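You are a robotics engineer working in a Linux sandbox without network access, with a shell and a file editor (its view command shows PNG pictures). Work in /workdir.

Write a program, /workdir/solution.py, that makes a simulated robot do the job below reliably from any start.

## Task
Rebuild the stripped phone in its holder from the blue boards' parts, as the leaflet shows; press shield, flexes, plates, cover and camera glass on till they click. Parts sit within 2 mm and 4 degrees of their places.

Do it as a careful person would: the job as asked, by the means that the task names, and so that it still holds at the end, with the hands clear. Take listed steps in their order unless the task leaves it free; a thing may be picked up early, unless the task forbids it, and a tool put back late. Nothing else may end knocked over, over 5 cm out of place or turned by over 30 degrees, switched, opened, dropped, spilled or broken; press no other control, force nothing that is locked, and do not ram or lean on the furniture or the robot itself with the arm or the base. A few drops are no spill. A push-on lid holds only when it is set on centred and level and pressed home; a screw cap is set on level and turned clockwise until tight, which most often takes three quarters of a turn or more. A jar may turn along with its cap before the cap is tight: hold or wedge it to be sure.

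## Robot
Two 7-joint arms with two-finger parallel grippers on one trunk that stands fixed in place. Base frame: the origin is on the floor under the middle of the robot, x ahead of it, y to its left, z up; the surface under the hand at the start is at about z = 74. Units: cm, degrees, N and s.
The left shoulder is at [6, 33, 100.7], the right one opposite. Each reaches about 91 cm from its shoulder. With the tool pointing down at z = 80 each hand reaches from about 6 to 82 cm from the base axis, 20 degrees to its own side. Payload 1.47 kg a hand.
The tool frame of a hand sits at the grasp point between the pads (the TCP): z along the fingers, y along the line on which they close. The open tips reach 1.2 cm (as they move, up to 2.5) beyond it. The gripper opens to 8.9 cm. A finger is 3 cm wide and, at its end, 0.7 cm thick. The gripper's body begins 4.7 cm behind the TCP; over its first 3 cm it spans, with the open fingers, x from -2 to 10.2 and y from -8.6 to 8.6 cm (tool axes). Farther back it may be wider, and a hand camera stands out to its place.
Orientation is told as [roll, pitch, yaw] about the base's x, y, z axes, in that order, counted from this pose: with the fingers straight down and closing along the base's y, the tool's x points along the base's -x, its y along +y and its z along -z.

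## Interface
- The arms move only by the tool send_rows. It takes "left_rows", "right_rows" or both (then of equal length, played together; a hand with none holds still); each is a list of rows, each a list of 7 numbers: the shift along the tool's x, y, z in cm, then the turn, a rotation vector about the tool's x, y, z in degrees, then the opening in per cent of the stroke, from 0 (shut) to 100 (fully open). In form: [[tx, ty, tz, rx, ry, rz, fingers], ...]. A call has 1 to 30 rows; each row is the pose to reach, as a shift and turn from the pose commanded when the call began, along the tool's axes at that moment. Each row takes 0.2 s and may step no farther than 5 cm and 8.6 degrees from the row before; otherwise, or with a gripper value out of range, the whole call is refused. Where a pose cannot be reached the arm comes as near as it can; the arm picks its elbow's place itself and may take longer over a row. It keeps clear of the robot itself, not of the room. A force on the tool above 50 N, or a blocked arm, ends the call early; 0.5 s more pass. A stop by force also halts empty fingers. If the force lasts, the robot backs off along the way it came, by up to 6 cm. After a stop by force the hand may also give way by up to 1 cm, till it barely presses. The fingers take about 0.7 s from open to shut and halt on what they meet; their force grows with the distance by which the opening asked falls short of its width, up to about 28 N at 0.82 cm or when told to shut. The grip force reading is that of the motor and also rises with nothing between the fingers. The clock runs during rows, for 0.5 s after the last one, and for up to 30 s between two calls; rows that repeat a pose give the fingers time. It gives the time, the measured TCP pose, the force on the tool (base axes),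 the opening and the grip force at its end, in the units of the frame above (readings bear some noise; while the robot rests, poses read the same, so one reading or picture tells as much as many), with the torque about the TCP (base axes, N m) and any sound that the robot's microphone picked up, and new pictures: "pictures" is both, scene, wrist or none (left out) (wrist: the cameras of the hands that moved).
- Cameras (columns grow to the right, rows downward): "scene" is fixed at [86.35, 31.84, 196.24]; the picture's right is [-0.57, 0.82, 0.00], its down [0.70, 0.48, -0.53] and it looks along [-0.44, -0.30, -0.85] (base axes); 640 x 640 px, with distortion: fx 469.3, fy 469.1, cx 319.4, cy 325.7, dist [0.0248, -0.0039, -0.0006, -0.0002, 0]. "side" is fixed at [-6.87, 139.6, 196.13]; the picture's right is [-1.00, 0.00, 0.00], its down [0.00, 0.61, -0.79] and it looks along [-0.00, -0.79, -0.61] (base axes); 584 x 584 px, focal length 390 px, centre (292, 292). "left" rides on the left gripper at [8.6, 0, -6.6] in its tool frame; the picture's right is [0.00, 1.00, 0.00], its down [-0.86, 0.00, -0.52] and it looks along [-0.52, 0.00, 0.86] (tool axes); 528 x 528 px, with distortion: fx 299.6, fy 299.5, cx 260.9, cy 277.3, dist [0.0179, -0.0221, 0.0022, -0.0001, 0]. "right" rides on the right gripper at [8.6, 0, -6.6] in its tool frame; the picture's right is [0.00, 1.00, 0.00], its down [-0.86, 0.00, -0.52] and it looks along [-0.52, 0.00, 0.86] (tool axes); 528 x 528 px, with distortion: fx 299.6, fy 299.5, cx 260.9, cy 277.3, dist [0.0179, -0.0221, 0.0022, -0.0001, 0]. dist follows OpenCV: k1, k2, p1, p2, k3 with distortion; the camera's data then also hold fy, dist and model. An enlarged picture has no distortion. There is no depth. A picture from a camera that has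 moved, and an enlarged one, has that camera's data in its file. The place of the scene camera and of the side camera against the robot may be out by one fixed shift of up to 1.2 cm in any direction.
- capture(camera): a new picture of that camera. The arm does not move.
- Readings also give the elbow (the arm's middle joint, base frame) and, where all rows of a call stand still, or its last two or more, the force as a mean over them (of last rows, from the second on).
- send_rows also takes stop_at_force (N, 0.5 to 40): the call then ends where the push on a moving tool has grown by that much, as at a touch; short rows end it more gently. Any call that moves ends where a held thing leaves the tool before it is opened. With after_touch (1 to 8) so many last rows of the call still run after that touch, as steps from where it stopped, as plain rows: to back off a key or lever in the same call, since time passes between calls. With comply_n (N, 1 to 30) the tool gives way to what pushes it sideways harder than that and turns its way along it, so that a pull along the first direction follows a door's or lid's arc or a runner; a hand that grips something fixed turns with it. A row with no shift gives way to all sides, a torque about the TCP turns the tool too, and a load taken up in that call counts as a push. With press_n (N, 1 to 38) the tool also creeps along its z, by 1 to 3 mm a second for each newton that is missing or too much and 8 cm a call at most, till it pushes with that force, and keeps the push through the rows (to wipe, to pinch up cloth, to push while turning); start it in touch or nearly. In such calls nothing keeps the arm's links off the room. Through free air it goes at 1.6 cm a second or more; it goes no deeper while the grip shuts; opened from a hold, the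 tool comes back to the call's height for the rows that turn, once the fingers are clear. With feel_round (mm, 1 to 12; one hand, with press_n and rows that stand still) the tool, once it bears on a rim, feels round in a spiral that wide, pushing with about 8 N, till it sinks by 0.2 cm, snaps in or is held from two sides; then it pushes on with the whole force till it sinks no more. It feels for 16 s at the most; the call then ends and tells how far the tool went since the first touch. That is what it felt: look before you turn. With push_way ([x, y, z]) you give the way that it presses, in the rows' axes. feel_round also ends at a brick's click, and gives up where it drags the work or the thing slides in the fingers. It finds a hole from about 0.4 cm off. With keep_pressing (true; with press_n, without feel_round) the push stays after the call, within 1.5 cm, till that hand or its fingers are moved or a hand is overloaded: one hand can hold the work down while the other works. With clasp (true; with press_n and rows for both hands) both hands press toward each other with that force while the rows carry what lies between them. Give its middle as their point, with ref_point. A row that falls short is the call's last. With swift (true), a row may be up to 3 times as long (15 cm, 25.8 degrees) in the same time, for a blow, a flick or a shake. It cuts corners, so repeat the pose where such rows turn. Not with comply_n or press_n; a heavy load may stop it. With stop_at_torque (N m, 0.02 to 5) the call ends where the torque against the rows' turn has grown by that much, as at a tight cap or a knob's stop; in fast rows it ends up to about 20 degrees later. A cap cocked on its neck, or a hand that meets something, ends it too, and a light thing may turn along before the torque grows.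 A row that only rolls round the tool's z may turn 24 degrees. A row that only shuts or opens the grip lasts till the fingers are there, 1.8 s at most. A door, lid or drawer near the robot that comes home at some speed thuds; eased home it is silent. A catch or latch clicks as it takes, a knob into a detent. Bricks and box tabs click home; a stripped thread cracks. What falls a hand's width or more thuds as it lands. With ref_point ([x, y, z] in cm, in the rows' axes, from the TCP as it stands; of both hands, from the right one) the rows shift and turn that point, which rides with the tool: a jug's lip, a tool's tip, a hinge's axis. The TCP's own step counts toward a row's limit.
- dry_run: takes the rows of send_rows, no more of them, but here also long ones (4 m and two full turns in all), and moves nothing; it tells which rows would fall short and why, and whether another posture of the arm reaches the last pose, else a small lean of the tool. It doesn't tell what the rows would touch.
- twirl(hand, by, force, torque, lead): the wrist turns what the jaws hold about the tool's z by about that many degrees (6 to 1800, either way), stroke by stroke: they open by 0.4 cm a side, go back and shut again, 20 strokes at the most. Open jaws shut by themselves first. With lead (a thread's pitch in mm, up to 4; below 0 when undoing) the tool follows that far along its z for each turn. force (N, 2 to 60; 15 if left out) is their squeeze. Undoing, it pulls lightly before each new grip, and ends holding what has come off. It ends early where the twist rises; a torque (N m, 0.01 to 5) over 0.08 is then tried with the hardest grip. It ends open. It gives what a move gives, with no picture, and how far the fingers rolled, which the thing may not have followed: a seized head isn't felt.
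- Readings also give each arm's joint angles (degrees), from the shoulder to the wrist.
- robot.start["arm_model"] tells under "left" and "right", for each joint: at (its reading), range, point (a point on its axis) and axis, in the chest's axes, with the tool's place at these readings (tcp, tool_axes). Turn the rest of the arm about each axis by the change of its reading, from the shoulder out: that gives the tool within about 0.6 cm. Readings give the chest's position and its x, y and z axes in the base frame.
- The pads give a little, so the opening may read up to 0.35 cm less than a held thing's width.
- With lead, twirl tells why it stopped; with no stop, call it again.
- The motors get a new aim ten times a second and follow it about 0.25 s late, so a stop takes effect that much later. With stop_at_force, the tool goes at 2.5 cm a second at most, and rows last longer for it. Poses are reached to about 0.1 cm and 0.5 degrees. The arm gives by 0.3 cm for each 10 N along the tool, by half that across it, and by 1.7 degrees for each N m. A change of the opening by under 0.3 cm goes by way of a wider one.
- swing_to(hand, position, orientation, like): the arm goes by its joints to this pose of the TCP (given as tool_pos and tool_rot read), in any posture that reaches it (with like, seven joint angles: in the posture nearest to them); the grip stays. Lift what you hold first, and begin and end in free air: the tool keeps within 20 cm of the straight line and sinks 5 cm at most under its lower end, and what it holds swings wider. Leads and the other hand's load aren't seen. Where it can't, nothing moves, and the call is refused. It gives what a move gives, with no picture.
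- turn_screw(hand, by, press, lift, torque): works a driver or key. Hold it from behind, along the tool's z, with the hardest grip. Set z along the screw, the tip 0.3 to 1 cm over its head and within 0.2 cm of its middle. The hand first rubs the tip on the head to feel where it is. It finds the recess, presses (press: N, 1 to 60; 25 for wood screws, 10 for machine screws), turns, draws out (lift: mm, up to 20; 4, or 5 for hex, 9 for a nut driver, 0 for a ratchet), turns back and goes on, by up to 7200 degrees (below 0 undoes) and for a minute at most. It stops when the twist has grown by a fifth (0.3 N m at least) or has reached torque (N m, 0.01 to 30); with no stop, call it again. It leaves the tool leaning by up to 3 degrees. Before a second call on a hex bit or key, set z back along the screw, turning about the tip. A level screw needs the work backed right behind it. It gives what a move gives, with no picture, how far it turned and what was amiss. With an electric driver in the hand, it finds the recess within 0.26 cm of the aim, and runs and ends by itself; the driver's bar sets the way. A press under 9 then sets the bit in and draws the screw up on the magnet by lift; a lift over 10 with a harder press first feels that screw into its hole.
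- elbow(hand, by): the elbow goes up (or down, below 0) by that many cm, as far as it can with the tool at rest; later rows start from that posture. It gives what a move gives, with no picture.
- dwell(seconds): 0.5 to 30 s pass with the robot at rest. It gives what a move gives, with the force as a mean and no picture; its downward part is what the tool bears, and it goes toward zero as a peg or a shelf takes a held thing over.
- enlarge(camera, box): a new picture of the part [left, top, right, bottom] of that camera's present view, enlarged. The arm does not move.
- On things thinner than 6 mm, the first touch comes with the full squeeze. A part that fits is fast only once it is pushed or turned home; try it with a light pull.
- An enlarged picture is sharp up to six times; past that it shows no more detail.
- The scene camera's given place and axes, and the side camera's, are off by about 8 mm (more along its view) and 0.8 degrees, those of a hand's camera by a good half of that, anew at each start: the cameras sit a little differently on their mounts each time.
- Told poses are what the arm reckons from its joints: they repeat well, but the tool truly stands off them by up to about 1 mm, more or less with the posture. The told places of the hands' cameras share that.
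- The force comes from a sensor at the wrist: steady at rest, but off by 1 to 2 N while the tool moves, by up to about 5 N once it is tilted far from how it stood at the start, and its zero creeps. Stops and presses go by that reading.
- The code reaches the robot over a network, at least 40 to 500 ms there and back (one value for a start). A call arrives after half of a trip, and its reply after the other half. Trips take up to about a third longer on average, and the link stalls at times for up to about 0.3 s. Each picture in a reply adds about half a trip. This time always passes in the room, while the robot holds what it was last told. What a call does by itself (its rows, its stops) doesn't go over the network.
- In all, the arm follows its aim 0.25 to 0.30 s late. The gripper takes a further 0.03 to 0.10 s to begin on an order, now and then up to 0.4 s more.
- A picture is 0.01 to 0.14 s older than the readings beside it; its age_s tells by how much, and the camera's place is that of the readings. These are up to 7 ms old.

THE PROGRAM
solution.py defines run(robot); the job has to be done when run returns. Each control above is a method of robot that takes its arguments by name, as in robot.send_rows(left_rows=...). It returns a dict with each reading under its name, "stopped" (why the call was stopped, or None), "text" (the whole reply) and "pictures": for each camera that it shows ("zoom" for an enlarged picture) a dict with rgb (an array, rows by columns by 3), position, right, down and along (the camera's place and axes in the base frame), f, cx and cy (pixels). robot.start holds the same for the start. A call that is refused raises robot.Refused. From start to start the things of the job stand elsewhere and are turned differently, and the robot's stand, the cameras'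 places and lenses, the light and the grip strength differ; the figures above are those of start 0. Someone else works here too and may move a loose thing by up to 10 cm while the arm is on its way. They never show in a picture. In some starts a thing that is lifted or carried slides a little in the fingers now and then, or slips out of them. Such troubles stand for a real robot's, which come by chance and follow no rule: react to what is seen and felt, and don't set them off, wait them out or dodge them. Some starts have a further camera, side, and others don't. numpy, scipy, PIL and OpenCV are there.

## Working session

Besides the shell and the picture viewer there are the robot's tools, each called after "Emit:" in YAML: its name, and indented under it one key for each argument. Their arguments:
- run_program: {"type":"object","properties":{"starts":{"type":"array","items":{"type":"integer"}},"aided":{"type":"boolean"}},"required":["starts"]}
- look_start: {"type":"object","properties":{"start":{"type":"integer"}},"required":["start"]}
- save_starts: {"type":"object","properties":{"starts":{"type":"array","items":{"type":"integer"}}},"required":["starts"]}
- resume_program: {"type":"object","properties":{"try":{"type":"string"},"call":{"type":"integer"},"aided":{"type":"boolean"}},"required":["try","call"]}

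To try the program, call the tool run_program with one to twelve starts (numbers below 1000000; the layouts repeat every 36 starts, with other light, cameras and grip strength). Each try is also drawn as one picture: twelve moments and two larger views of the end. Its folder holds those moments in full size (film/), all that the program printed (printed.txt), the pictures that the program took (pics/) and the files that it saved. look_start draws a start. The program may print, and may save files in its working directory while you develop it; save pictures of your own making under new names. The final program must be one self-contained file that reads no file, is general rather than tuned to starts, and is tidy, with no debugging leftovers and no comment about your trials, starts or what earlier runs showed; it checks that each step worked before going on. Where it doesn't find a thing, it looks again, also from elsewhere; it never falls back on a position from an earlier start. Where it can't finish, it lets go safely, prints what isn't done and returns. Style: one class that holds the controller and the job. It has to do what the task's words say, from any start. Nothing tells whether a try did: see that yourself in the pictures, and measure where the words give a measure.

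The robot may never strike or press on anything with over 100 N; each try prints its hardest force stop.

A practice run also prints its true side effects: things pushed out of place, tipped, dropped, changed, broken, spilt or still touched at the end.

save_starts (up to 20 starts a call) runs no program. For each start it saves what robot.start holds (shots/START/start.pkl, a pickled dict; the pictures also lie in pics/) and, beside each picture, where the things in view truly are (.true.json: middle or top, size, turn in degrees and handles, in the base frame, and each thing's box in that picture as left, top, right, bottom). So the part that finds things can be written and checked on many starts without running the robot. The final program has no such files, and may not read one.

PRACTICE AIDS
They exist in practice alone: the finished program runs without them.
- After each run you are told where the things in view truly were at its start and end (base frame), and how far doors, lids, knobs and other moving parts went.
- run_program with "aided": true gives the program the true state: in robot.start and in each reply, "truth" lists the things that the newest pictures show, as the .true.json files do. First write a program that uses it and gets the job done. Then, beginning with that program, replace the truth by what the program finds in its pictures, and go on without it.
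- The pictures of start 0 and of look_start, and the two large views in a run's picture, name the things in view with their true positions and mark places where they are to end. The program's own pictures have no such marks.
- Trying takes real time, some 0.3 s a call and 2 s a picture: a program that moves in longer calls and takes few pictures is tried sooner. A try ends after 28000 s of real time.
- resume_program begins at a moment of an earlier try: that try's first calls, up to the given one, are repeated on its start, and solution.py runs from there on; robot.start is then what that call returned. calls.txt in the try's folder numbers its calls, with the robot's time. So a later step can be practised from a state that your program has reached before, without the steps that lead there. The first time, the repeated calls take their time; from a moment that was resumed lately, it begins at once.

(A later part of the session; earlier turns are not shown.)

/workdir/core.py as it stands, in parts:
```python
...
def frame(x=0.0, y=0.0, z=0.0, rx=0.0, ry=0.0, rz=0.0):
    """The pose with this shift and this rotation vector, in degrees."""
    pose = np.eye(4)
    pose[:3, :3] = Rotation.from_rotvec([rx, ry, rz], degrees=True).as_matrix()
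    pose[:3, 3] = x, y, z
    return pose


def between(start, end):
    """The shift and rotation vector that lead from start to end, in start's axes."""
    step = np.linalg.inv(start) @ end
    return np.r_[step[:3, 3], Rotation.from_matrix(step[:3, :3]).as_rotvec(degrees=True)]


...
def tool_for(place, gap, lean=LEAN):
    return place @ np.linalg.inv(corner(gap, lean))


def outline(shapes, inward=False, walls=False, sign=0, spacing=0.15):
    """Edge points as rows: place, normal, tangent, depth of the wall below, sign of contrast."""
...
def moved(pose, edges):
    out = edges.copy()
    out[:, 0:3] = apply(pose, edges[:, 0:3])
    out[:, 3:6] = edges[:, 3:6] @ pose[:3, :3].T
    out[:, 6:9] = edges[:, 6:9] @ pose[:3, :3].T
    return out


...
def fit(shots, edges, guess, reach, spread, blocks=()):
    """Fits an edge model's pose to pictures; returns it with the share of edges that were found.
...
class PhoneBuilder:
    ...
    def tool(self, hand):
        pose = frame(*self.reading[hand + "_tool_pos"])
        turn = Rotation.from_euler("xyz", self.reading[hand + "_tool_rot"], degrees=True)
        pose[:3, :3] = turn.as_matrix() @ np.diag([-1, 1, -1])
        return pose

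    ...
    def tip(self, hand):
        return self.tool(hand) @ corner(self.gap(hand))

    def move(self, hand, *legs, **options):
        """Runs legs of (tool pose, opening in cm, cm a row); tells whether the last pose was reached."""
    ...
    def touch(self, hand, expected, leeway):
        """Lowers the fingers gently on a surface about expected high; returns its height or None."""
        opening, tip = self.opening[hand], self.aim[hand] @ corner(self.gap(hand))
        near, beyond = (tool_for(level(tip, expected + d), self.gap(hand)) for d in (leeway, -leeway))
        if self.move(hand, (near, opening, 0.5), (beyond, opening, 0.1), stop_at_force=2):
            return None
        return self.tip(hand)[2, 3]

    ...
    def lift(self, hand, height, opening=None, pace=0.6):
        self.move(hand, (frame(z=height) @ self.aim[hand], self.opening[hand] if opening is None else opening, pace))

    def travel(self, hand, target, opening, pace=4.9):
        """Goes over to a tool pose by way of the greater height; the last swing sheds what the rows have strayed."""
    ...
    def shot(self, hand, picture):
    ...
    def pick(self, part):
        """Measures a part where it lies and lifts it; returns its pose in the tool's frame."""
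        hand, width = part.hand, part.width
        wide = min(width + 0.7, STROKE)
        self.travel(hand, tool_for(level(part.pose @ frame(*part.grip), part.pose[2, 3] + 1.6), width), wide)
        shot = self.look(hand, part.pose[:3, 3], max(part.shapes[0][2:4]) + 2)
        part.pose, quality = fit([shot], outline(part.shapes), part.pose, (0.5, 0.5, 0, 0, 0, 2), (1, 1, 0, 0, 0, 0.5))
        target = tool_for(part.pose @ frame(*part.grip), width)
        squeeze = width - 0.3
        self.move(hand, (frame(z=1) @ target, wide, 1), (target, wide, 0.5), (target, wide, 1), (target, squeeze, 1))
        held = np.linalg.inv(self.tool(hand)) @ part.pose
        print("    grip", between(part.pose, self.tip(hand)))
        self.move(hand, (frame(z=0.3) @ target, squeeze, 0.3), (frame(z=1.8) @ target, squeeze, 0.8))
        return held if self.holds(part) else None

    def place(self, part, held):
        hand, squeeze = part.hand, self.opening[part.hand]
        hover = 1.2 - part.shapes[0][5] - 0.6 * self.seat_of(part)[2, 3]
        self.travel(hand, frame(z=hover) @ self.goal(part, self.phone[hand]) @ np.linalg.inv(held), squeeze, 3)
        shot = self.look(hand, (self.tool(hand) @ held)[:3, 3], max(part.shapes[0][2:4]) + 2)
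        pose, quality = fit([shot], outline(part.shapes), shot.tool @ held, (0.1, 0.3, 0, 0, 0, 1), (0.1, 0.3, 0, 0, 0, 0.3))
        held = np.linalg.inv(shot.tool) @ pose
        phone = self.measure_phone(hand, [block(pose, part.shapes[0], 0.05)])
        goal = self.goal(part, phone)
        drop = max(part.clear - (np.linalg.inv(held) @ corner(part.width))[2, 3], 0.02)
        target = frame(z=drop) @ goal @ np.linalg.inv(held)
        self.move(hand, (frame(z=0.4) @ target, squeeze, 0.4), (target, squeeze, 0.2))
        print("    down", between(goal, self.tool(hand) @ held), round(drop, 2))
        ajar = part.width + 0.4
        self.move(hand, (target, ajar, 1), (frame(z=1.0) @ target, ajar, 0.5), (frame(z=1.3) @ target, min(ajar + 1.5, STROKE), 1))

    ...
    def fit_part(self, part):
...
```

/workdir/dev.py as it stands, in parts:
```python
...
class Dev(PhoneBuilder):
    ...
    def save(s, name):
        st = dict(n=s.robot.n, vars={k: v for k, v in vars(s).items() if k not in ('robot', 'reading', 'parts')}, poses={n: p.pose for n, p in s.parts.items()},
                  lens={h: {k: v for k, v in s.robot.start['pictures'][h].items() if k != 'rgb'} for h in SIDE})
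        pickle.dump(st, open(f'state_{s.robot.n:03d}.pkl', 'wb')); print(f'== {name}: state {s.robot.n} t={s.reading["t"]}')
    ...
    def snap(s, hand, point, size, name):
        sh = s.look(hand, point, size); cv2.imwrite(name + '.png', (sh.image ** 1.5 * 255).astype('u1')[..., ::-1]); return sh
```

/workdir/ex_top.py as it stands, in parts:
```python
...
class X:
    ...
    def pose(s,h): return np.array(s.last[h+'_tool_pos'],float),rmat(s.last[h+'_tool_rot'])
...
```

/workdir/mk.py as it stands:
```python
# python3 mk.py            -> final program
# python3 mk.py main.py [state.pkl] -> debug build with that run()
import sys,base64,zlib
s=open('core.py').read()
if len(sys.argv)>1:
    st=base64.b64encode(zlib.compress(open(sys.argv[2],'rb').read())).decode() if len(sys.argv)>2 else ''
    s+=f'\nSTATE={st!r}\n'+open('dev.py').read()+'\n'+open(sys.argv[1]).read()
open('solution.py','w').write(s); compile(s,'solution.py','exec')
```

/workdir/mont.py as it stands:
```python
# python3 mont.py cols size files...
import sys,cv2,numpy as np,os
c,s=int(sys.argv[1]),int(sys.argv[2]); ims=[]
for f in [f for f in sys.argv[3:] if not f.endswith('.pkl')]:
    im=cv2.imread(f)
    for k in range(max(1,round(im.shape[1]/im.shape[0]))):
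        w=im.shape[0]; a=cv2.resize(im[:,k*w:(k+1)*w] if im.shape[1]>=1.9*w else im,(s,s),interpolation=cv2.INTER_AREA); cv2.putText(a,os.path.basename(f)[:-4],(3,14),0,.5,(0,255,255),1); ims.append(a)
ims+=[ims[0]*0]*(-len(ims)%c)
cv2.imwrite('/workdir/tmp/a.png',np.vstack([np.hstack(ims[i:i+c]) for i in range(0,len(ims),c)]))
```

Emit:
run_program:
  starts: [0]

```text
start 0: the program ran to its end; ended at 397 s after 303 calls; force stops 0; side effects: none; picture: runs/016_start0/film.png
truly, at the start (base frame, cm): green main board middle [60.7, 19.8, 75.5], turned -83.0 degrees; blue dock board middle [62.3, -21.3, 75.5], turned -78.0 degrees; ear speaker middle [53.1, 20.0, 75.5], turned -83.0 degrees; front camera middle [53.6, 15.9, 75.6], turned -83.0 degrees; main camera middle [54.1, 11.7, 75.7], turned -83.0 degrees; wide camera middle [58.0, 12.2, 75.7], turned -83.0 degrees; speaker box middle [63.4, -26.6, 75.6], turned -78.0 degrees; coin motor middle [64.2, -30.9, 75.5], turned -78.0 degrees; headphone jack middle [65.1, -34.8, 75.6], turned -78.0 degrees; slim battery middle [68.4, -21.4, 75.5], turned -78.0 degrees; charging coil middle [69.8, -31.5, 75.4], turned -78.0 degrees; chip shield middle [62.2, 13.9, 75.3], turned -83.0 degrees; long flex middle [74.2, -21.4, 75.2], turned -78.0 degrees; battery flex middle [74.8, -31.1, 75.2], turned -78.0 degrees; board cover plate middle [67.7, 19.8, 75.4], turned -83.0 degrees; dock cover plate middle [69.4, 14.2, 75.4], turned -83.0 degrees
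truly, at the end (base frame, cm): green main board middle [73.7, 2.3, 75.8], turned -90.0 degrees; blue dock board middle [74.5, -6.8, 75.9], turned -91.0 degrees; ear speaker middle [74.3, 4.4, 75.9], turned -90.0 degrees; front camera middle [72.5, 4.4, 75.9], turned -90.0 degrees; main camera middle [76.5, 4.2, 76.0], turned -90.0 degrees; wide camera middle [76.5, 2.7, 76.0], turned -90.0 degrees; speaker box middle [72.5, -6.8, 75.9], turned -90.0 degrees; coin motor middle [76.5, -6.1, 75.9], turned -90.0 degrees; headphone jack middle [76.4, -7.4, 75.9], turned -90.0 degrees; slim battery middle [74.2, -2.3, 75.9], turned -90.0 degrees; charging coil middle [73.2, -3.2, 76.2], turned -90.0 degrees; chip shield middle [62.1, 14.0, 75.3], turned -83.0 degrees; long flex middle [74.8, -2.3, 76.0], turned -90.0 degrees; battery flex middle [72.6, 0.5, 76.0], turned -91.0 degrees; board cover plate middle [67.7, 19.8, 75.4], turned -83.0 degrees; dock cover plate middle [69.4, 14.1, 75.4], turned -83.0 degrees
 -0.1] gap 0.0 22.6N F [0.4, -0.1, -0.7] 
#286 t378.1 r tip [74.793 -6.044 76.924] yaw -89.6 tilt [-0.2  0.4] gap 0.0 22.5N F [0.3, 0.3, -0.5] 
#287 t379.1 r tip [74.807 -6.13  77.057] yaw -89.7 tilt [ 0.1 -0.1] gap 0.0 22.5N F [0.3, 0.2, -0.6] 
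#288 t381.5 r tip [74.807 -6.11  76.257] yaw -89.7 tilt [ 0.1 -0.1] gap 0.0 22.2N F [0.3, 0.0, 0.6] stopped in row 8 (right hand): the force on the tool changed by as much as 
HEIGHT long flex 0.024
#289 t382.4 r tip [74.817 -6.111 76.237] yaw -89.8 tilt [ 0.1 -0.1] gap 0.0 22.1N F [0.1, 0.0, 1.0] 
   PRESS 0.004 [0.1, 0.0, 1.0]
#290 t383.3 r tip [74.822 -6.111 76.229] yaw -89.8 tilt [ 0.2 -0.1] gap 0.0 21.8N F [-0.5, -0.4, 3.0] 
   PRESS -0.005 [-0.5, -0.4, 3.0]
#291 t384.2 r tip [74.827 -6.111 76.22 ] yaw -89.8 tilt [ 0.3 -0.1] gap 0.0 21.8N F [-0.9, -0.5, 4.2] 
   PRESS -0.013 [-0.9, -0.5, 4.2]
#292 t385.1 r tip [74.847 -6.101 76.21 ] yaw -89.8 tilt [ 0.3 -0.1] gap 0.0 22.1N F [-1.3, -0.8, 5.2] 
   PRESS -0.023 [-1.3, -0.8, 5.2]
#293 t386.0 r tip [74.857 -6.096 76.212] yaw -89.7 tilt [0.5 0. ] gap 0.0 22.0N F [-0.5, -0.1, 5.8] 
   PRESS -0.021 [-0.5, -0.1, 5.8]
#294 t386.9 r tip [74.857 -6.106 76.202] yaw -89.7 tilt [0.5 0. ] gap 0.0 21.8N F [-0.9, -0.3, 7.0] 
   PRESS -0.031 [-0.9, -0.3, 7.0]
#295 t387.8 r tip [74.862 -6.106 76.203] yaw -89.7 tilt [0.6 0. ] gap 0.0 21.6N F [-1.8, -0.9, 8.2] 
   PRESS -0.03 [-1.8, -0.9, 8.2]
#296 t388.8 r tip [74.862 -6.106 76.203] yaw -89.7 tilt [0.6 0. ] gap 0.0 22.0N F [-1.9, -0.5, 8.4] 
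   PRESS -0.03 [-1.9, -0.5, 8.4]
#297 t389.6 r tip [74.862 -6.092 76.193] yaw -89.6 tilt [0.6 0.1] gap 0.0 22.2N F [-2.4, -0.8, 9.6] 
   PRESS -0.04 [-2.4, -0.8, 9.6]
#298 t390.6 r tip [74.866 -6.093 76.195] yaw -89.7 tilt [0.7 0.1] gap 0.0 22.4N F [-2.9, -0.9, 10.9] 
   PRESS -0.039 [-2.9, -0.9, 10.9]
#299 t391.5 r tip [74.866 -6.093 76.185] yaw -89.7 tilt [0.7 0.1] gap 0.0 21.9N F [-3.9, -1.2, 12.0] 
   PRESS -0.049 [-3.9, -1.2, 12.0]
#300 t392.4 r tip [74.881 -6.083 76.186] yaw -89.7 tilt [0.8 0.1] gap 0.0 22.2N F [-4.6, -1.3, 13.3] 
   PRESS -0.047 [-4.6, -1.3, 13.3]
#301 t393.5 r tip [74.767 -6.107 76.227] yaw -89.7 tilt [ 0.1 -0. ] gap 0.0 21.5N F [1.0, 0.2, 0.7] 
#302 t395.9 r tip [74.757 -6.121 76.237] yaw -89.8 tilt [ 0.1 -0.1] gap 0.0 22.1N F [0.3, 0.0, 0.5] stopped in row 7 (right hand): the force on the tool changed by as much as 
HEIGHT2 long flex 0.004
#303 t397.0 r tip [74.777 -6.11  77.407] yaw -89.7 tilt [ 0.1 -0.1] gap 0.0 22.9N F [0.2, 0.0, -0.9] 
== end: state 303 t=397.0
```

```bash
cd /workdir; grep -E '^(RESULT|HEIGHT|    down|    grip|==|LOST|   PRESS)|click' runs/016_start0/printed.txt | cut -c1-190
```

```text
== main board: state 26 t=48.6
    grip [-0.054  0.45  -0.078  0.001  0.212 -0.073]
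    down [0.003 0.011 0.277 0.103 0.211 0.025] 0.26
RESULT main board [0.009 0.021 0.    0.    0.    0.093]
HEIGHT main board 0.028
== dock board: state 43 t=69.4
    grip [ 0.038  0.062 -0.052  0.2   -0.07   0.009]
    down [ 0.016  0.011  0.323  0.099  0.071 -0.167] 0.3
RESULT dock board [-0.004  0.011  0.    -0.    -0.    -0.171]
HEIGHT dock board -0.0
== front camera: state 61 t=93.7
    grip [-0.001  0.011  0.183  0.2    0.07  -0.066]
    down [-0.065 -0.01   0.085 -0.1    0.    -0.065] 0.07
RESULT front camera [ 0.009 -0.001  0.    -0.     0.     0.295]
HEIGHT front camera 0.081
== ear speaker: state 79 t=116.3
    grip [ 0.001  0.326  0.222  0.    -0.141  0.172]
    down [-0.019 -0.032  0.009 -0.1    0.07  -0.226] 0.03
RESULT ear speaker [-0.005 -0.009  0.     0.     0.    -0.262]
HEIGHT ear speaker 0.037
== wide camera: state 96 t=137.2
    grip [ 0.001 -0.01   0.238  0.2   -0.071 -0.26 ]
    down [-0.032  0.013  0.039  0.001  0.141 -0.25 ] 0.02
RESULT wide camera [ 0.026  0.021  0.     0.    -0.    -0.754]
HEIGHT wide camera 0.045
== main camera: state 113 t=157.3
    grip [-0.038 -0.512  0.36  -0.2    0.071 -0.186]
    down [-0.002 -0.035  0.304 -0.1    0.071  0.109] 0.3
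RESULT main camera [-0.002 -0.029 -0.     0.    -0.    -0.994]
HEIGHT main camera 0.096
== coin motor: state 130 t=178.0
    grip [ 0.067 -0.001  0.05  -0.1    0.    -0.209]
    down [-0.038 -0.018  0.15   0.2    0.07   0.042] 0.13
RESULT coin motor [ 0.03  -0.025  0.     0.     0.     0.001]
HEIGHT coin motor 0.055
== headphone jack: state 148 t=201.6
    grip [ 0.03  -0.008  0.257 -0.1   -0.212 -0.155]
    down [ 0.009  0.02   0.238 -0.1   -0.    -0.029] 0.17
RESULT headphone jack [ 0.023  0.032 -0.     0.    -0.    -1.562]
HEIGHT headphone jack 0.027
== speaker box: state 165 t=223.6
    grip [ 0.013 -0.032  0.196  0.1    0.141 -0.152]
    down [ 0.029 -0.     0.107 -0.001 -0.212 -0.103] 0.05
RESULT speaker box [-0.013  0.005  0.     0.     0.    -0.048]
HEIGHT speaker box -0.025
== battery: state 182 t=245.7
    grip [ 0.042 -0.128  0.178  0.1    0.212  0.141]
    down [ 0.035  0.046  0.082  0.1   -0.07  -0.057] 0.02
RESULT battery [ 0.012 -0.011  0.    -0.     0.    -0.022]
HEIGHT battery -0.006
== chip shield: state 199 t=266.6
    grip [ 0.064  0.362  0.017  0.2   -0.14   0.247]
LOST chip shield
== charging coil: state 205 t=277.2
    grip [ 0.002 -0.042 -0.096  0.1    0.     0.107]
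    down [ 0.    -0.015  0.171  0.001 -0.212  0.02 ] 0.16
RESULT charging coil [ 0.048  0.079 -0.     0.    -0.    -0.071]
HEIGHT charging coil 0.008
== battery flex: state 223 t=300.8
    grip [-0.058  0.032 -0.062  0.3    0.001  0.279]
    down [-0.02   0.01   0.106  0.101 -0.21  -0.047] 0.11
RESULT battery flex [-0.016 -0.017  0.     0.     0.    -0.937]
HEIGHT battery flex 0.034
   PRESS 0.024 [0.0, 0.2, 1.1]
   PRESS -0.004 [-0.4, 0.0, 2.8]
   PRESS -0.014 [-0.9, -0.4, 4.0]
   PRESS -0.013 [-1.7, -0.6, 4.9]
   PRESS -0.013 [-1.7, -0.7, 5.2]
   PRESS -0.033 [-2.4, -1.0, 6.3]
   PRESS -0.042 [-3.0, -1.4, 7.4]
   PRESS -0.042 [-3.9, -1.7, 8.9]
   PRESS -0.051 [-4.4, -2.0, 10.1]
   PRESS -0.051 [-5.0, -2.2, 11.2]
   PRESS -0.061 [-6.0, -2.4, 12.3]
   PRESS -0.06 [-6.7, -2.7, 13.5]
HEIGHT2 battery flex -0.006
== long flex: state 254 t=338.3
    grip [ 0.009  0.005 -0.067 -0.    -0.071 -0.145]
    down [ 0.059  0.051  0.258  0.2   -0.141  0.282] 0.11
RESULT long flex [ 0.092 -0.056  0.     0.     0.     0.167]
HEIGHT long flex 0.024
   PRESS 0.015 [0.5, 0.2, 0.7]
   PRESS 0.005 [0.4, 0.2, 1.8]
   PRESS -0.005 [0.0, -0.1, 3.1]
   PRESS -0.013 [-0.5, -0.3, 4.4]
   PRESS -0.012 [-0.9, -0.7, 5.4]
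   PRESS -0.012 [-1.6, -0.6, 6.4]
   PRESS -0.012 [-2.4, -1.2, 7.8]
   PRESS -0.02 [-1.2, -0.4, 8.2]
   PRESS -0.019 [-1.9, -0.9, 9.4]
   PRESS -0.04 [-5.0, -2.1, 11.4]
   PRESS -0.04 [-5.7, -2.5, 12.7]
   PRESS -0.037 [-4.1, -1.8, 13.1]
HEIGHT2 long flex 0.024
HEIGHT long flex 0.024
   PRESS 0.004 [0.1, 0.0, 1.0]
   PRESS -0.005 [-0.5, -0.4, 3.0]
   PRESS -0.013 [-0.9, -0.5, 4.2]
   PRESS -0.023 [-1.3, -0.8, 5.2]
   PRESS -0.021 [-0.5, -0.1, 5.8]
   PRESS -0.031 [-0.9, -0.3, 7.0]
   PRESS -0.03 [-1.8, -0.9, 8.2]
   PRESS -0.03 [-1.9, -0.5, 8.4]
   PRESS -0.04 [-2.4, -0.8, 9.6]
   PRESS -0.039 [-2.9, -0.9, 10.9]
   PRESS -0.049 [-3.9, -1.2, 12.0]
   PRESS -0.047 [-4.6, -1.3, 13.3]
HEIGHT2 long flex 0.004
== end: state 303 t=397.0
```

```bash
cd /workdir
python3 - <<'E'
L=open('runs/016_start0/printed.txt').read().split('\n')
on=False
for l in L:
    if l.startswith('=='): on=any(k in l for k in ('chip shield',))
    if on: print(l[:200])
E
grep -il -E 'click|sound|thud' runs/016_start0/*.txt; cd runs/016_start0; ls f*shield*.jpg f*flex*.jpg f*coil*.jpg | tr '\n' ' '; python3 ../../mont.py 3 600 f*shield*.jpg $(ls f*battery_flex*.jpg | sed -n '2p;5p') $(ls f*long_flex*.jpg | sed -n '2p;4p;5p')
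```

```text
== chip shield: state 199 t=266.6
#200 t269.9 r tip [ 52.059 -29.996  90.029] yaw -90.1 tilt [-13.8   0.1] gap 0.0 21.9N F [0.2, 0.3, -0.6] 
#201 t271.7 l tip [62.472 13.9   76.688] yaw -83.3 tilt [ 0.1 -0.1] gap 2.2 0.1N F [2.5, 0.0, 1.3] 
#202 t272.7 l tip [62.447 13.826 76.857] yaw -83.3 tilt [ 0.  -0.1] gap 2.2 0.0N F [2.1, -0.2, 1.3] 
  fit f059_chip_shield q=1.00 d=[-0.037  0.007  0.     0.     0.     0.   ] at [62.157 13.853 75.306] -83.09
#204 t275.1 l tip [62.524 13.833 75.323] yaw -82.8 tilt [ 0.2 -0.1] gap 1.2 0.9N F [2.4, 1.2, 3.4] 
    grip [ 0.064  0.362  0.017  0.2   -0.14   0.247]
#205 t277.2 l tip [62.499 13.822 77.001] yaw -82.8 tilt [ 0.1 -0.1] gap 1.2 0.0N F [2.0, -0.5, 1.3] 
LOST chip shield
f059_chip_shield.jpg f060_charging_coil.jpg f061_charging_coil.jpg f062_charging_coil.jpg f063_charging_coil.jpg f064_charging_coil.jpg f065_battery_flex.jpg f066_battery_flex.jpg f067_battery_flex.jpg f068_battery_flex.jpg f069_battery_flex.jpg f070_long_flex.jpg f071_long_flex.jpg f072_long_flex.jpg f073_long_flex.jpg f074_long_flex.jpg 
```

View /workdir/tmp/a.png

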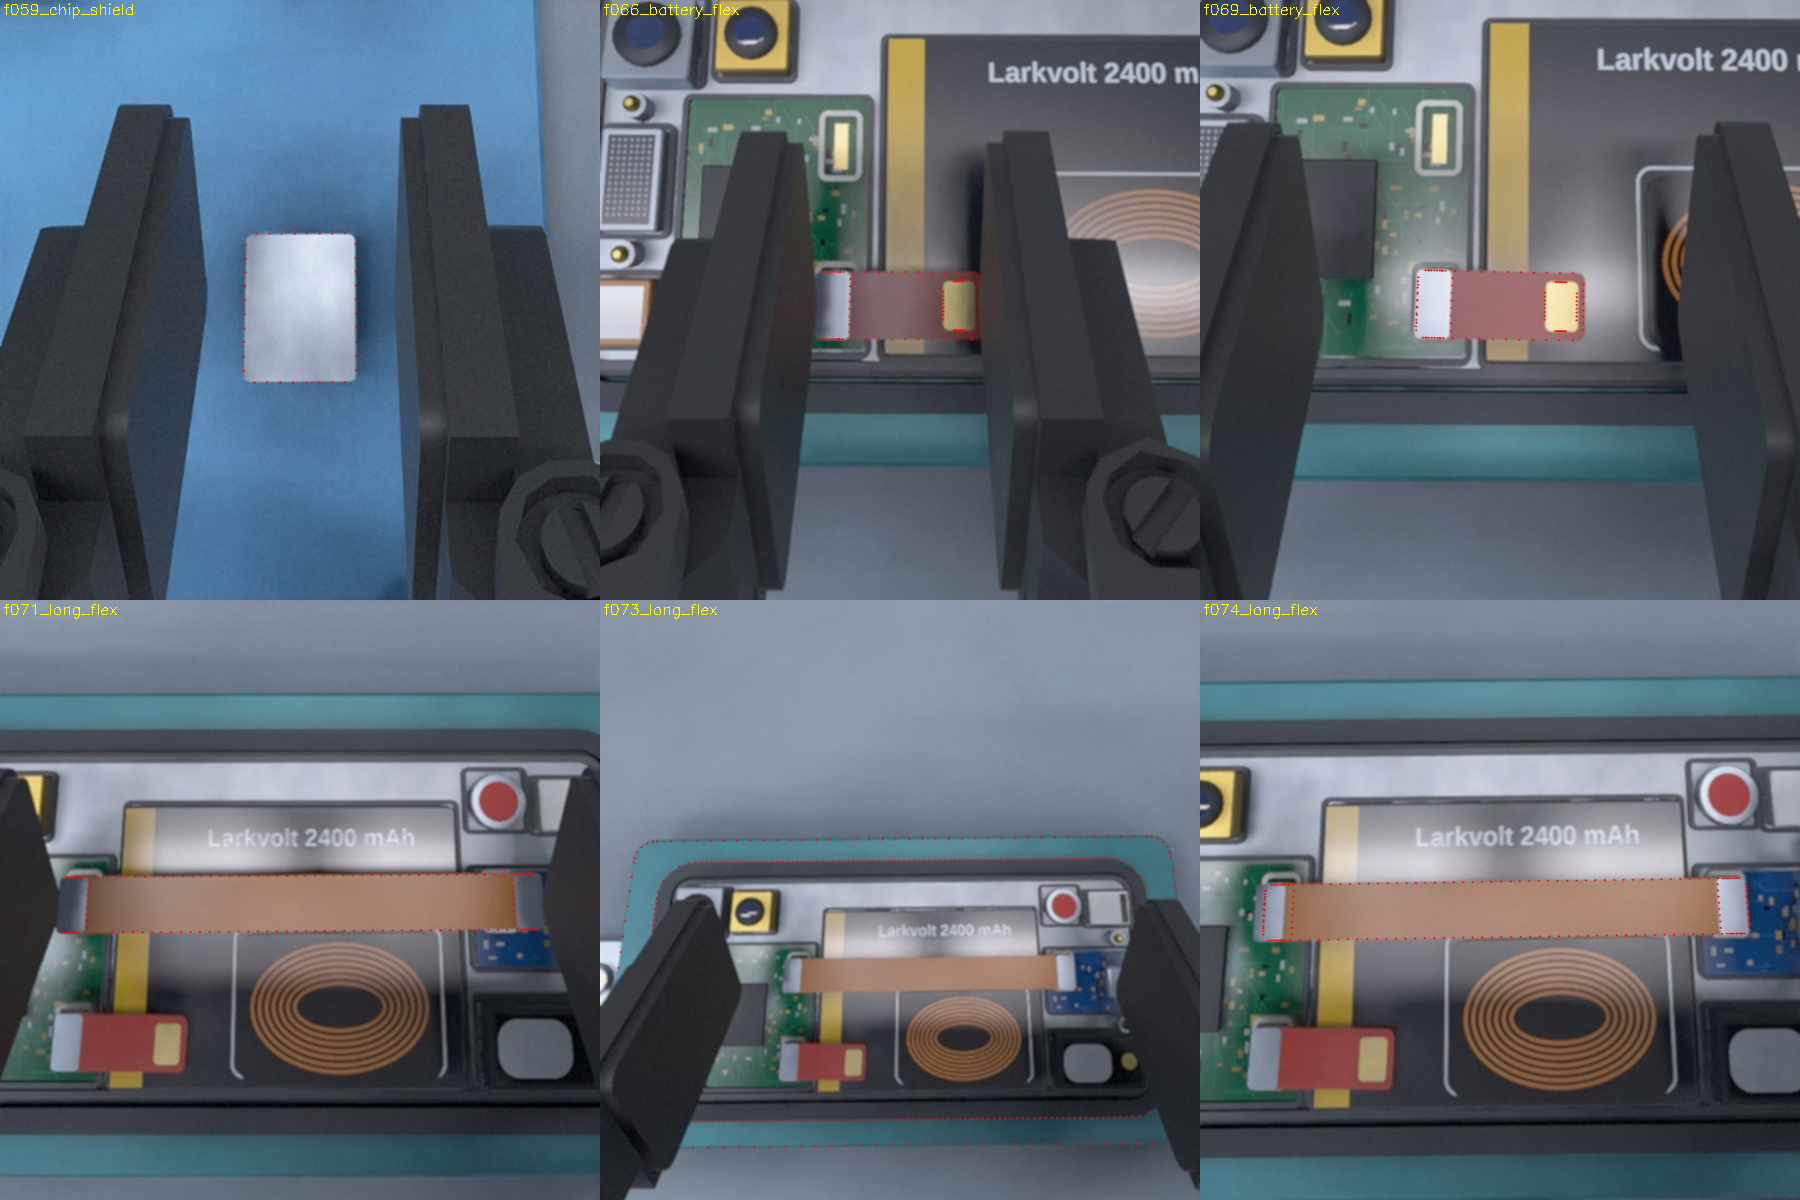

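```bash
cd /workdir && python3 - <<'E'
s=open('core.py').read()
a="(target, wide, 0.5), (target, wide, 1), (target, squeeze, 1))"
assert a in s
s=s.replace(a,"(target, wide, 0.5), *[(target, wide, 1)] * 3, (target, squeeze, 1))")
open('core.py','w').write(s)
E
cat > m1.py <<'E'
class X(Dev):
    def feel(s,part,forces=(10,15,20,26,32),comply=False):
        h=part.hand
        for spot in part.spots:
            p=part.pose@frame(*spot)
            s.travel(h,tool_for(frame(z=.8)@p,0.1),0.1); z=s.touch(h,p[2,3]+.1,.35); print('HEIGHT',part.name,None if z is None else round(z-p[2,3],3))
            if part.clicks and z is not None:
                for F in forces:
                    T=s.aim[h]; kw=dict(comply_n=2) if comply else {}
                    try: s.move(h,*[(T,.1,1)]*10,press_n=F,push_way=(-T[2,:3]).tolist(),**kw)
                    except s.robot.Refused as e: print('REFUSED',e); comply=False; continue
                    print('   PRESS',F,between(p,s.tip(h)),s.reading[h+'_ft_force']); s.aim[h]=s.tool(h)
                    if 'click' in s.reading['text']: print(s.reading['text'], list(s.reading)); break
                s.lift(h,3.5); s.travel(h,tool_for(frame(z=.8)@p,0.1),0.1); z=s.touch(h,p[2,3]+.05,.3); print('HEIGHT2',part.name,None if z is None else round(z-p[2,3],3))
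            s.lift(h,1.2)
def run(robot):
    b=X(robot); P=b.parts
    b.feel(P['battery flex']); b.feel(P['long flex'],comply=True)
    for n in ('chip shield','dock plate','board plate'):
        if b.fit_part(P[n]): b.feel(P[n])
    b.save('end')
E
python3 mk.py m1.py runs/016_start0/state_303.pkl
```

```text
(no output)
```

Emit:
resume_program:
  try: "016_start0"
  call: 303

```text
start 0: the program ran to its end; ended at 596 s after 118 calls; force stops 0; side effects: none; picture: runs/017_start0/film.png
truly, at the start (base frame, cm): green main board middle [60.7, 19.8, 75.5], turned -83.0 degrees; blue dock board middle [62.3, -21.3, 75.5], turned -78.0 degrees; ear speaker middle [53.1, 20.0, 75.5], turned -83.0 degrees; front camera middle [53.6, 15.9, 75.6], turned -83.0 degrees; main camera middle [54.1, 11.7, 75.7], turned -83.0 degrees; wide camera middle [58.0, 12.2, 75.7], turned -83.0 degrees; speaker box middle [63.4, -26.6, 75.6], turned -78.0 degrees; coin motor middle [64.2, -30.9, 75.5], turned -78.0 degrees; headphone jack middle [65.1, -34.8, 75.6], turned -78.0 degrees; slim battery middle [68.4, -21.4, 75.5], turned -78.0 degrees; charging coil middle [69.8, -31.5, 75.4], turned -78.0 degrees; chip shield middle [62.2, 13.9, 75.3], turned -83.0 degrees; long flex middle [74.2, -21.4, 75.2], turned -78.0 degrees; battery flex middle [74.8, -31.1, 75.2], turned -78.0 degrees; board cover plate middle [67.7, 19.8, 75.4], turned -83.0 degrees; dock cover plate middle [69.4, 14.2, 75.4], turned -83.0 degrees
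truly, at the end (base frame, cm): green main board middle [73.7, 2.3, 75.8], turned -90.0 degrees; blue dock board middle [74.5, -6.8, 75.9], turned -90.0 degrees; ear speaker middle [74.3, 4.4, 75.9], turned -90.0 degrees; front camera middle [72.4, 4.4, 75.9], turned -90.0 degrees; main camera middle [76.4, 4.2, 76.0], turned -89.0 degrees; wide camera middle [76.4, 2.7, 76.0], turned -89.0 degrees; speaker box middle [72.5, -6.8, 75.9], turned -90.0 degrees; headphone jack middle [76.5, -7.4, 75.9], turned -90.0 degrees; slim battery middle [74.2, -2.4, 75.9], turned -90.0 degrees; charging coil middle [73.2, -3.2, 76.2], turned -89.0 degrees; chip shield middle [73.7, 2.8, 76.0], turned -90.0 degrees; long flex middle [74.8, -2.3, 76.0], turned -90.0 degrees; battery flex middle [72.6, 0.5, 76.0], turned -91.0 degrees; board cover plate middle [73.7, 2.9, 76.4], turned -88.0 degrees; dock cover plate middle [74.5, -6.8, 76.4], turned -90.0 degrees; purple back cover middle [83.1, -23.7, 75.8], turned -78.0 degrees
1.508 75.694] -90.01
#405 t568.8 l tip [73.894  2.919 76.309] yaw -89.8 tilt [-0.1 -0.1] gap 4.08 7.5N F [0.7, -0.3, 1.8] 
    down [ 0.029  0.025  0.027 -0.1   -0.     0.228] 0.02
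#406 t570.5 l tip [73.647  2.965 77.846] yaw -89.8 tilt [-0.1 -0.1] gap 6.04 0.0N F [2.2, -0.5, 1.0] 
  fit f014_board_plate q=0.96 d=[ 0.055 -0.024  0.048 -0.002  0.011  0.087] at [74.472 -1.572 75.688] -90.03
  fit f015_board_plate q=0.97 d=[-0.027 -0.074  0.    -0.     0.     1.247] at [73.751  2.91  76.278] -88.78
RESULT board plate [-0.027 -0.074  0.    -0.     0.     1.247]
#409 t572.6 l tip [74.138  3.924 77.325] yaw -89.0 tilt [-0.1 -0.1] gap 0.0 22.3N F [1.6, -0.1, 1.1] 
#410 t573.5 l tip [74.138  3.934 77.315] yaw -89.0 tilt [-0.1 -0.1] gap 0.0 22.3N F [1.6, -0.3, 1.3] 
#411 t575.8 l tip [74.138  3.884 76.475] yaw -89.0 tilt [-0.1 -0.1] gap 0.0 21.6N F [1.9, -0.7, 2.3] stopped in row 8 (left hand): the force on the tool changed by as much as w heard: snap
HEIGHT board plate 0.021
#412 t578.5 l tip [74.157  3.874 76.44 ] yaw -89.1 tilt [ 0.3 -0.4] gap 0.0 21.9N F [-1.3, 0.4, 10.0] 
   PRESS 10 [ 0.045  0.027 -0.015  0.3   -0.352 -0.272] [-1.3, 0.4, 10.0]
#413 t581.2 l tip [74.162  3.832 76.421] yaw -88.9 tilt [ 0.4 -0.4] gap 0.0 22.3N F [-4.5, 1.1, 14.9] 
   PRESS 15 [ 0.087  0.031 -0.033  0.401 -0.422 -0.144] [-4.5, 1.1, 14.9]
#414 t584.0 l tip [74.172  3.818 76.413] yaw -89.0 tilt [ 0.6 -0.5] gap 0.0 22.1N F [-7.5, 2.4, 20.1] 
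   PRESS 20 [ 0.101  0.04  -0.041  0.601 -0.491 -0.215] [-7.5, 2.4, 20.1]
#415 t586.7 l tip [74.177  3.815 76.395] yaw -89.0 tilt [ 0.7 -0.6] gap 0.0 22.3N F [-11.7, 4.3, 26.3] 
   PRESS 26 [ 0.104  0.045 -0.06   0.702 -0.56  -0.187] [-11.7, 4.3, 26.3]
#416 t589.4 l tip [74.187  3.813 76.387] yaw -88.9 tilt [ 0.9 -0.6] gap 0.0 21.8N F [-15.4, 6.1, 32.7] 
   PRESS 32 [ 0.107  0.055 -0.067  0.903 -0.628 -0.159] [-15.4, 6.1, 32.7]
#417 t591.3 l tip [74.098  3.944 77.345] yaw -89.0 tilt [-0.1 -0.1] gap 0.0 22.5N F [1.6, 0.0, 1.4] 
#418 t592.2 l tip [74.257  3.93  76.44 ] yaw -88.6 tilt [0.3 0.3] gap 0.0 22.1N F [-6.2, 2.8, 21.2] 
#419 t593.3 l tip [74.102  3.849 77.234] yaw -88.6 tilt [-0.2  0.1] gap 0.0 22.4N F [1.8, -0.2, 0.9] 
#420 t595.3 l tip [74.142  3.886 76.476] yaw -88.6 tilt [0. 0.] gap 0.0 21.9N F [1.9, -0.4, 1.6] stopped in row 7 (left hand): the force on the tool changed by as much as w
HEIGHT2 board plate 0.022
#421 t596.4 l tip [74.122  3.915 77.716] yaw -88.7 tilt [ 0. -0.] gap 0.0 22.1N F [2.2, -0.2, 1.7] 
== end: state 421 t=596.4
```

```bash
cd /workdir; ls runs | tail -2; grep -E '^(RESULT|HEIGHT|    down|    grip|==|LOST|   PRESS|REFUSED)|click' runs/017*/printed.txt | cut -c1-250
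```

```text
016_start0
017_start0
HEIGHT battery flex 0.006
   PRESS 10 [-0.04   0.065 -0.058  0.6    0.14  -0.073] [-3.4, -1.4, 10.1]
   PRESS 15 [-0.06   0.074 -0.066  0.8    0.139 -0.072] [-6.1, -2.6, 15.0]
   PRESS 20 [-0.063  0.084 -0.073  1.001  0.208 -0.101] [-8.9, -4.0, 20.1]
   PRESS 26 [-0.062  0.094 -0.091  1.201  0.206 -0.2  ] [-12.4, -5.4, 26.2]
   PRESS 32 [-0.074  0.103 -0.098  1.401  0.273 -0.229] [-15.8, -6.9, 32.5]
HEIGHT2 battery flex -0.007
HEIGHT long flex 0.012
   PRESS 10 [-0.048  0.105 -0.05   0.601  0.209 -0.134] [-1.1, -0.5, 10.3]
   PRESS 15 [-0.051  0.129 -0.054  1.101  0.276 -0.162] [-1.5, -1.6, 15.3]
   PRESS 20 [-0.054  0.123 -0.065  1.8    0.069  0.024] [-0.6, -0.3, 20.1]
   PRESS 26 [-0.049  0.11  -0.073  3.403  0.458 -0.238] [-0.4, 0.2, 25.5]
   PRESS 32 [-0.039  0.129 -0.077  5.7    0.05  -0.273] [-2.1, -0.7, 31.3]
HEIGHT2 long flex 0.025
HEIGHT long flex 0.003
   PRESS 10 [-0.02   0.042 -0.057  0.8    0.209 -0.034] [-1.5, -0.9, 10.3]
   PRESS 15 [-0.03   0.037 -0.061  1.302  0.414 -0.019] [-1.1, 0.1, 15.0]
   PRESS 20 [-0.04   0.046 -0.073  1.903  0.615 -0.001] [-1.1, -0.8, 20.6]
   PRESS 26 [-0.028  0.033 -0.084  3.304  0.596 -0.093] [-1.6, -0.2, 26.2]
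   PRESS 32 [-0.05   0.027 -0.094  5.909  0.874 -0.207] [-1.7, -0.1, 32.1]
HEIGHT2 long flex 0.023
== chip shield: state 342 t=474.3
    grip [ 0.018  0.405 -0.119  0.1   -0.    -0.014]
    down [ 0.022  0.03   0.302  0.    -0.071  0.138] 0.3
RESULT chip shield [-0.035  0.017 -0.     0.     0.    -1.195]
HEIGHT chip shield 0.086
   PRESS 10 [ 0.052  0.097 -0.008  0.601 -0.209  0.169] [-2.3, 1.5, 10.1]
   PRESS 15 [ 0.074  0.112 -0.016  0.701 -0.278  0.198] [-4.3, 2.3, 14.3]
   PRESS 20 [ 0.103  0.128 -0.005  0.801 -0.277  0.298] [-7.5, 4.1, 20.7]
   PRESS 26 [ 0.121  0.133 -0.021  1.102 -0.415  0.154] [-9.5, 4.6, 26.9]
   PRESS 32 [ 0.12   0.142 -0.029  1.302 -0.412  0.254] [-12.6, 5.8, 32.2]
HEIGHT2 chip shield 0.034
== dock plate: state 369 t=516.0
    grip [ 0.002 -0.002 -0.074  0.101 -0.212  0.109]
    down [ 0.01   0.027  0.114  0.001 -0.212  0.06 ] 0.07
RESULT dock plate [-0.016 -0.003  0.    -0.    -0.     0.097]
HEIGHT dock plate 0.051
   PRESS 10 [ 0.075  0.082 -0.014  0.2   -0.141  0.074] [-1.4, 1.9, 9.6]
   PRESS 15 [ 0.095  0.087 -0.033  0.3   -0.14   0.074] [-4.5, 3.5, 14.6]
   PRESS 20 [ 0.098  0.096 -0.05   0.501 -0.21   0.102] [-8.3, 6.1, 20.1]
   PRESS 26 [ 0.106  0.101 -0.059  0.601 -0.209  0.202] [-11.9, 8.1, 26.0]
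   PRESS 32 [ 0.1    0.101 -0.057  0.801 -0.278  0.131] [-15.1, 10.4, 32.1]
HEIGHT2 dock plate 0.044
== board plate: state 395 t=555.6
    grip [-0.046  0.012 -0.016  0.    -0.071  0.039]
    down [ 0.029  0.025  0.027 -0.1   -0.     0.228] 0.02
RESULT board plate [-0.027 -0.074  0.    -0.     0.     1.247]
HEIGHT board plate 0.021
   PRESS 10 [ 0.045  0.027 -0.015  0.3   -0.352 -0.272] [-1.3, 0.4, 10.0]
   PRESS 15 [ 0.087  0.031 -0.033  0.401 -0.422 -0.144] [-4.5, 1.1, 14.9]
   PRESS 20 [ 0.101  0.04  -0.041  0.601 -0.491 -0.215] [-7.5, 2.4, 20.1]
   PRESS 26 [ 0.104  0.045 -0.06   0.702 -0.56  -0.187] [-11.7, 4.3, 26.3]
   PRESS 32 [ 0.107  0.055 -0.067  0.903 -0.628 -0.159] [-15.4, 6.1, 32.7]
HEIGHT2 board plate 0.022
== end: state 421 t=596.4
```

```bash
cd /workdir && grep -n -B2 -A1 'heard' runs/016_start0/printed.txt runs/017_start0/printed.txt | sed 's/stopped in row.*as w/STOP/; s/runs.//; s/_start0.printed.txt//' | cut -c1-200
```

```text
016-301-#237 t319.4 r tip [72.602  1.39  77.016] yaw -90.9 tilt [ 0. -0.] gap 0.0 15.1N F [0.3, 0.4, -0.7] 
016-302-#238 t320.3 r tip [72.602  1.39  77.026] yaw -90.9 tilt [ 0. -0.] gap 0.0 15.2N F [0.4, 0.3, -0.5] 
016:303:#239 t322.8 r tip [72.642  1.405 76.296] yaw -91.0 tilt [ 0.  -0.1] gap 0.0 21.0N F [0.3, 0.4, 0.1] stopped in row 8 (right hand): the force on the tool changed by as much as  heard: snap
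016-304-HEIGHT battery flex 0.034
--
016-370-#279 t369.8 r tip [74.826  1.315 76.215] yaw -89.8 tilt [0.7 0.1] gap 0.0 22.3N F [-1.9, -0.9, 9.4] 
016-371-   PRESS -0.019 [-1.9, -0.9, 9.4]
016:372:#280 t370.7 r tip [74.822  1.277 76.193] yaw -90.0 tilt [ 0.6 -0.1] gap 0.0 21.9N F [-5.0, -2.1, 11.4]  heard: snap
016-373-   PRESS -0.04 [-5.0, -2.1, 11.4]
--
017-79-#357 t492.2 l tip [73.692  2.788 76.919] yaw -91.0 tilt [0.2 0. ] gap 0.0 21.5N F [1.6, -0.5, 0.7] 
017-80-#358 t493.2 l tip [73.772  2.909 76.949] yaw -90.9 tilt [0.2 0. ] gap 0.0 21.6N F [1.6, -0.1, 1.3] 
017:81:#359 t495.4 l tip [73.727  2.87  76.167] yaw -90.9 tilt [0.1 0. ] gap 0.0 21.3N F [1.9, -0.3, 1.0] STOP heard: snap
017-82-HEIGHT chip shield 0.086
--
017-116-#383 t531.6 l tip [74.493 -7.111 77.224] yaw -90.1 tilt [-0.2 -0. ] gap 0.0 20.6N F [1.9, 0.1, 1.0] 
017-117-#384 t532.6 l tip [74.493 -7.121 77.234] yaw -90.1 tilt [-0.2 -0. ] gap 0.0 20.7N F [2.1, 0.3, 0.9] 
017:118:#385 t534.8 l tip [74.483 -7.167 76.504] yaw -90.0 tilt [-0.2  0.1] gap 0.0 21.0N F [2.2, -0.2, 1.3] STOP heard: snap
017-119-HEIGHT dock plate 0.051
--
017-153-#409 t572.6 l tip [74.138  3.924 77.325] yaw -89.0 tilt [-0.1 -0.1] gap 0.0 22.3N F [1.6, -0.1, 1.1] 
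017-154-#410 t573.5 l tip [74.138  3.934 77.315] yaw -89.0 tilt [-0.1 -0.1] gap 0.0 22.3N F [1.6, -0.3, 1.3] 
017:155:#411 t575.8 l tip [74.138  3.884 76.475] yaw -89.0 tilt [-0.1 -0.1] gap 0.0 21.6N F [1.9, -0.7, 2.3] STOP heard: snap
017-156-HEIGHT board plate 0.021
```

```bash
cd /workdir
head -3 runs/017_start0/calls.txt; tail -2 runs/017_start0/calls.txt; python3 - <<'E'
s=open('core.py').read()
def rep(a,b):
    global s
    assert s.count(a)==1,(a,s.count(a))
    s=s.replace(a,b)
rep('''        pose, quality = fit([shot], outline(part.shapes), shot.tool @ held, (0.1, 0.3, 0, 0, 0, 1), (0.1, 0.3, 0, 0, 0, 0.3))
''','''        pivot, sag = frame(*part.grip), 2 if part.width < 0.6 else 0
        pose, quality = fit([shot], moved(np.linalg.inv(pivot), outline(part.shapes)), shot.tool @ held @ pivot,
                            (0.1, 0.3, 0, 0, 0, 1), (0.1, 0.3, 0, sag, sag, 0.3))
        pose = pose @ np.linalg.inv(pivot)
''')
rep("        squeeze = width - 0.3\n","        squeeze = max(width - 0.3, 0) if width > 0.6 else 0\n")
open('core.py','w').write(s)
E
cat > m1.py <<'E'
class X(Dev):
    def feel(s,part,forces=(10,20,30)):
        h=part.hand
        for spot in part.spots:
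            p=part.pose@frame(*spot)
            s.travel(h,tool_for(frame(z=1)@p,0.1),0.1); z=s.touch(h,p[2,3]+.2,.45); print('HEIGHT',part.name,None if z is None else round(z-p[2,3],3))
            if part.clicks and z is not None:
                for F in forces:
                    if 'snap' in s.reading['text']: print(repr(s.reading.get('heard'))); break
                    T=s.aim[h]; s.move(h,*[(T,.1,1)]*10,press_n=F,push_way=(-T[2,:3]).tolist(),comply_n=2)
                    print('   PRESS',F,between(p,s.tip(h)),s.reading[h+'_ft_force']); s.aim[h]=s.tool(h)
            s.lift(h,3.5); s.aim[h]=s.tool(h)
    def place(s,part,held):
        if 'cover' in part.name:
            for c in ('scene','side'):
                box={'scene':[110,380,230,500],'side':[60,230,180,350]}[c]
            s.snap(part.hand,part.pose[:3,3],24,'held')
        super().place(part,held)
def run(robot):
    b=X(robot); P=b.parts
    for n in ('back cover','camera glass'):
        if b.fit_part(P[n]): b.feel(P[n])
        b.snap(P[n].hand,b.phone['left'][:3,3],17,'after_'+n[:4])
    b.save('end')
E
python3 mk.py m1.py runs/017_start0/state_421.pkl
```

```text
1 4.5 s swing_to
2 5.6 s send_rows
3 5.8 s enlarge
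420 595.3 s send_rows
421 596.4 s send_rows
```

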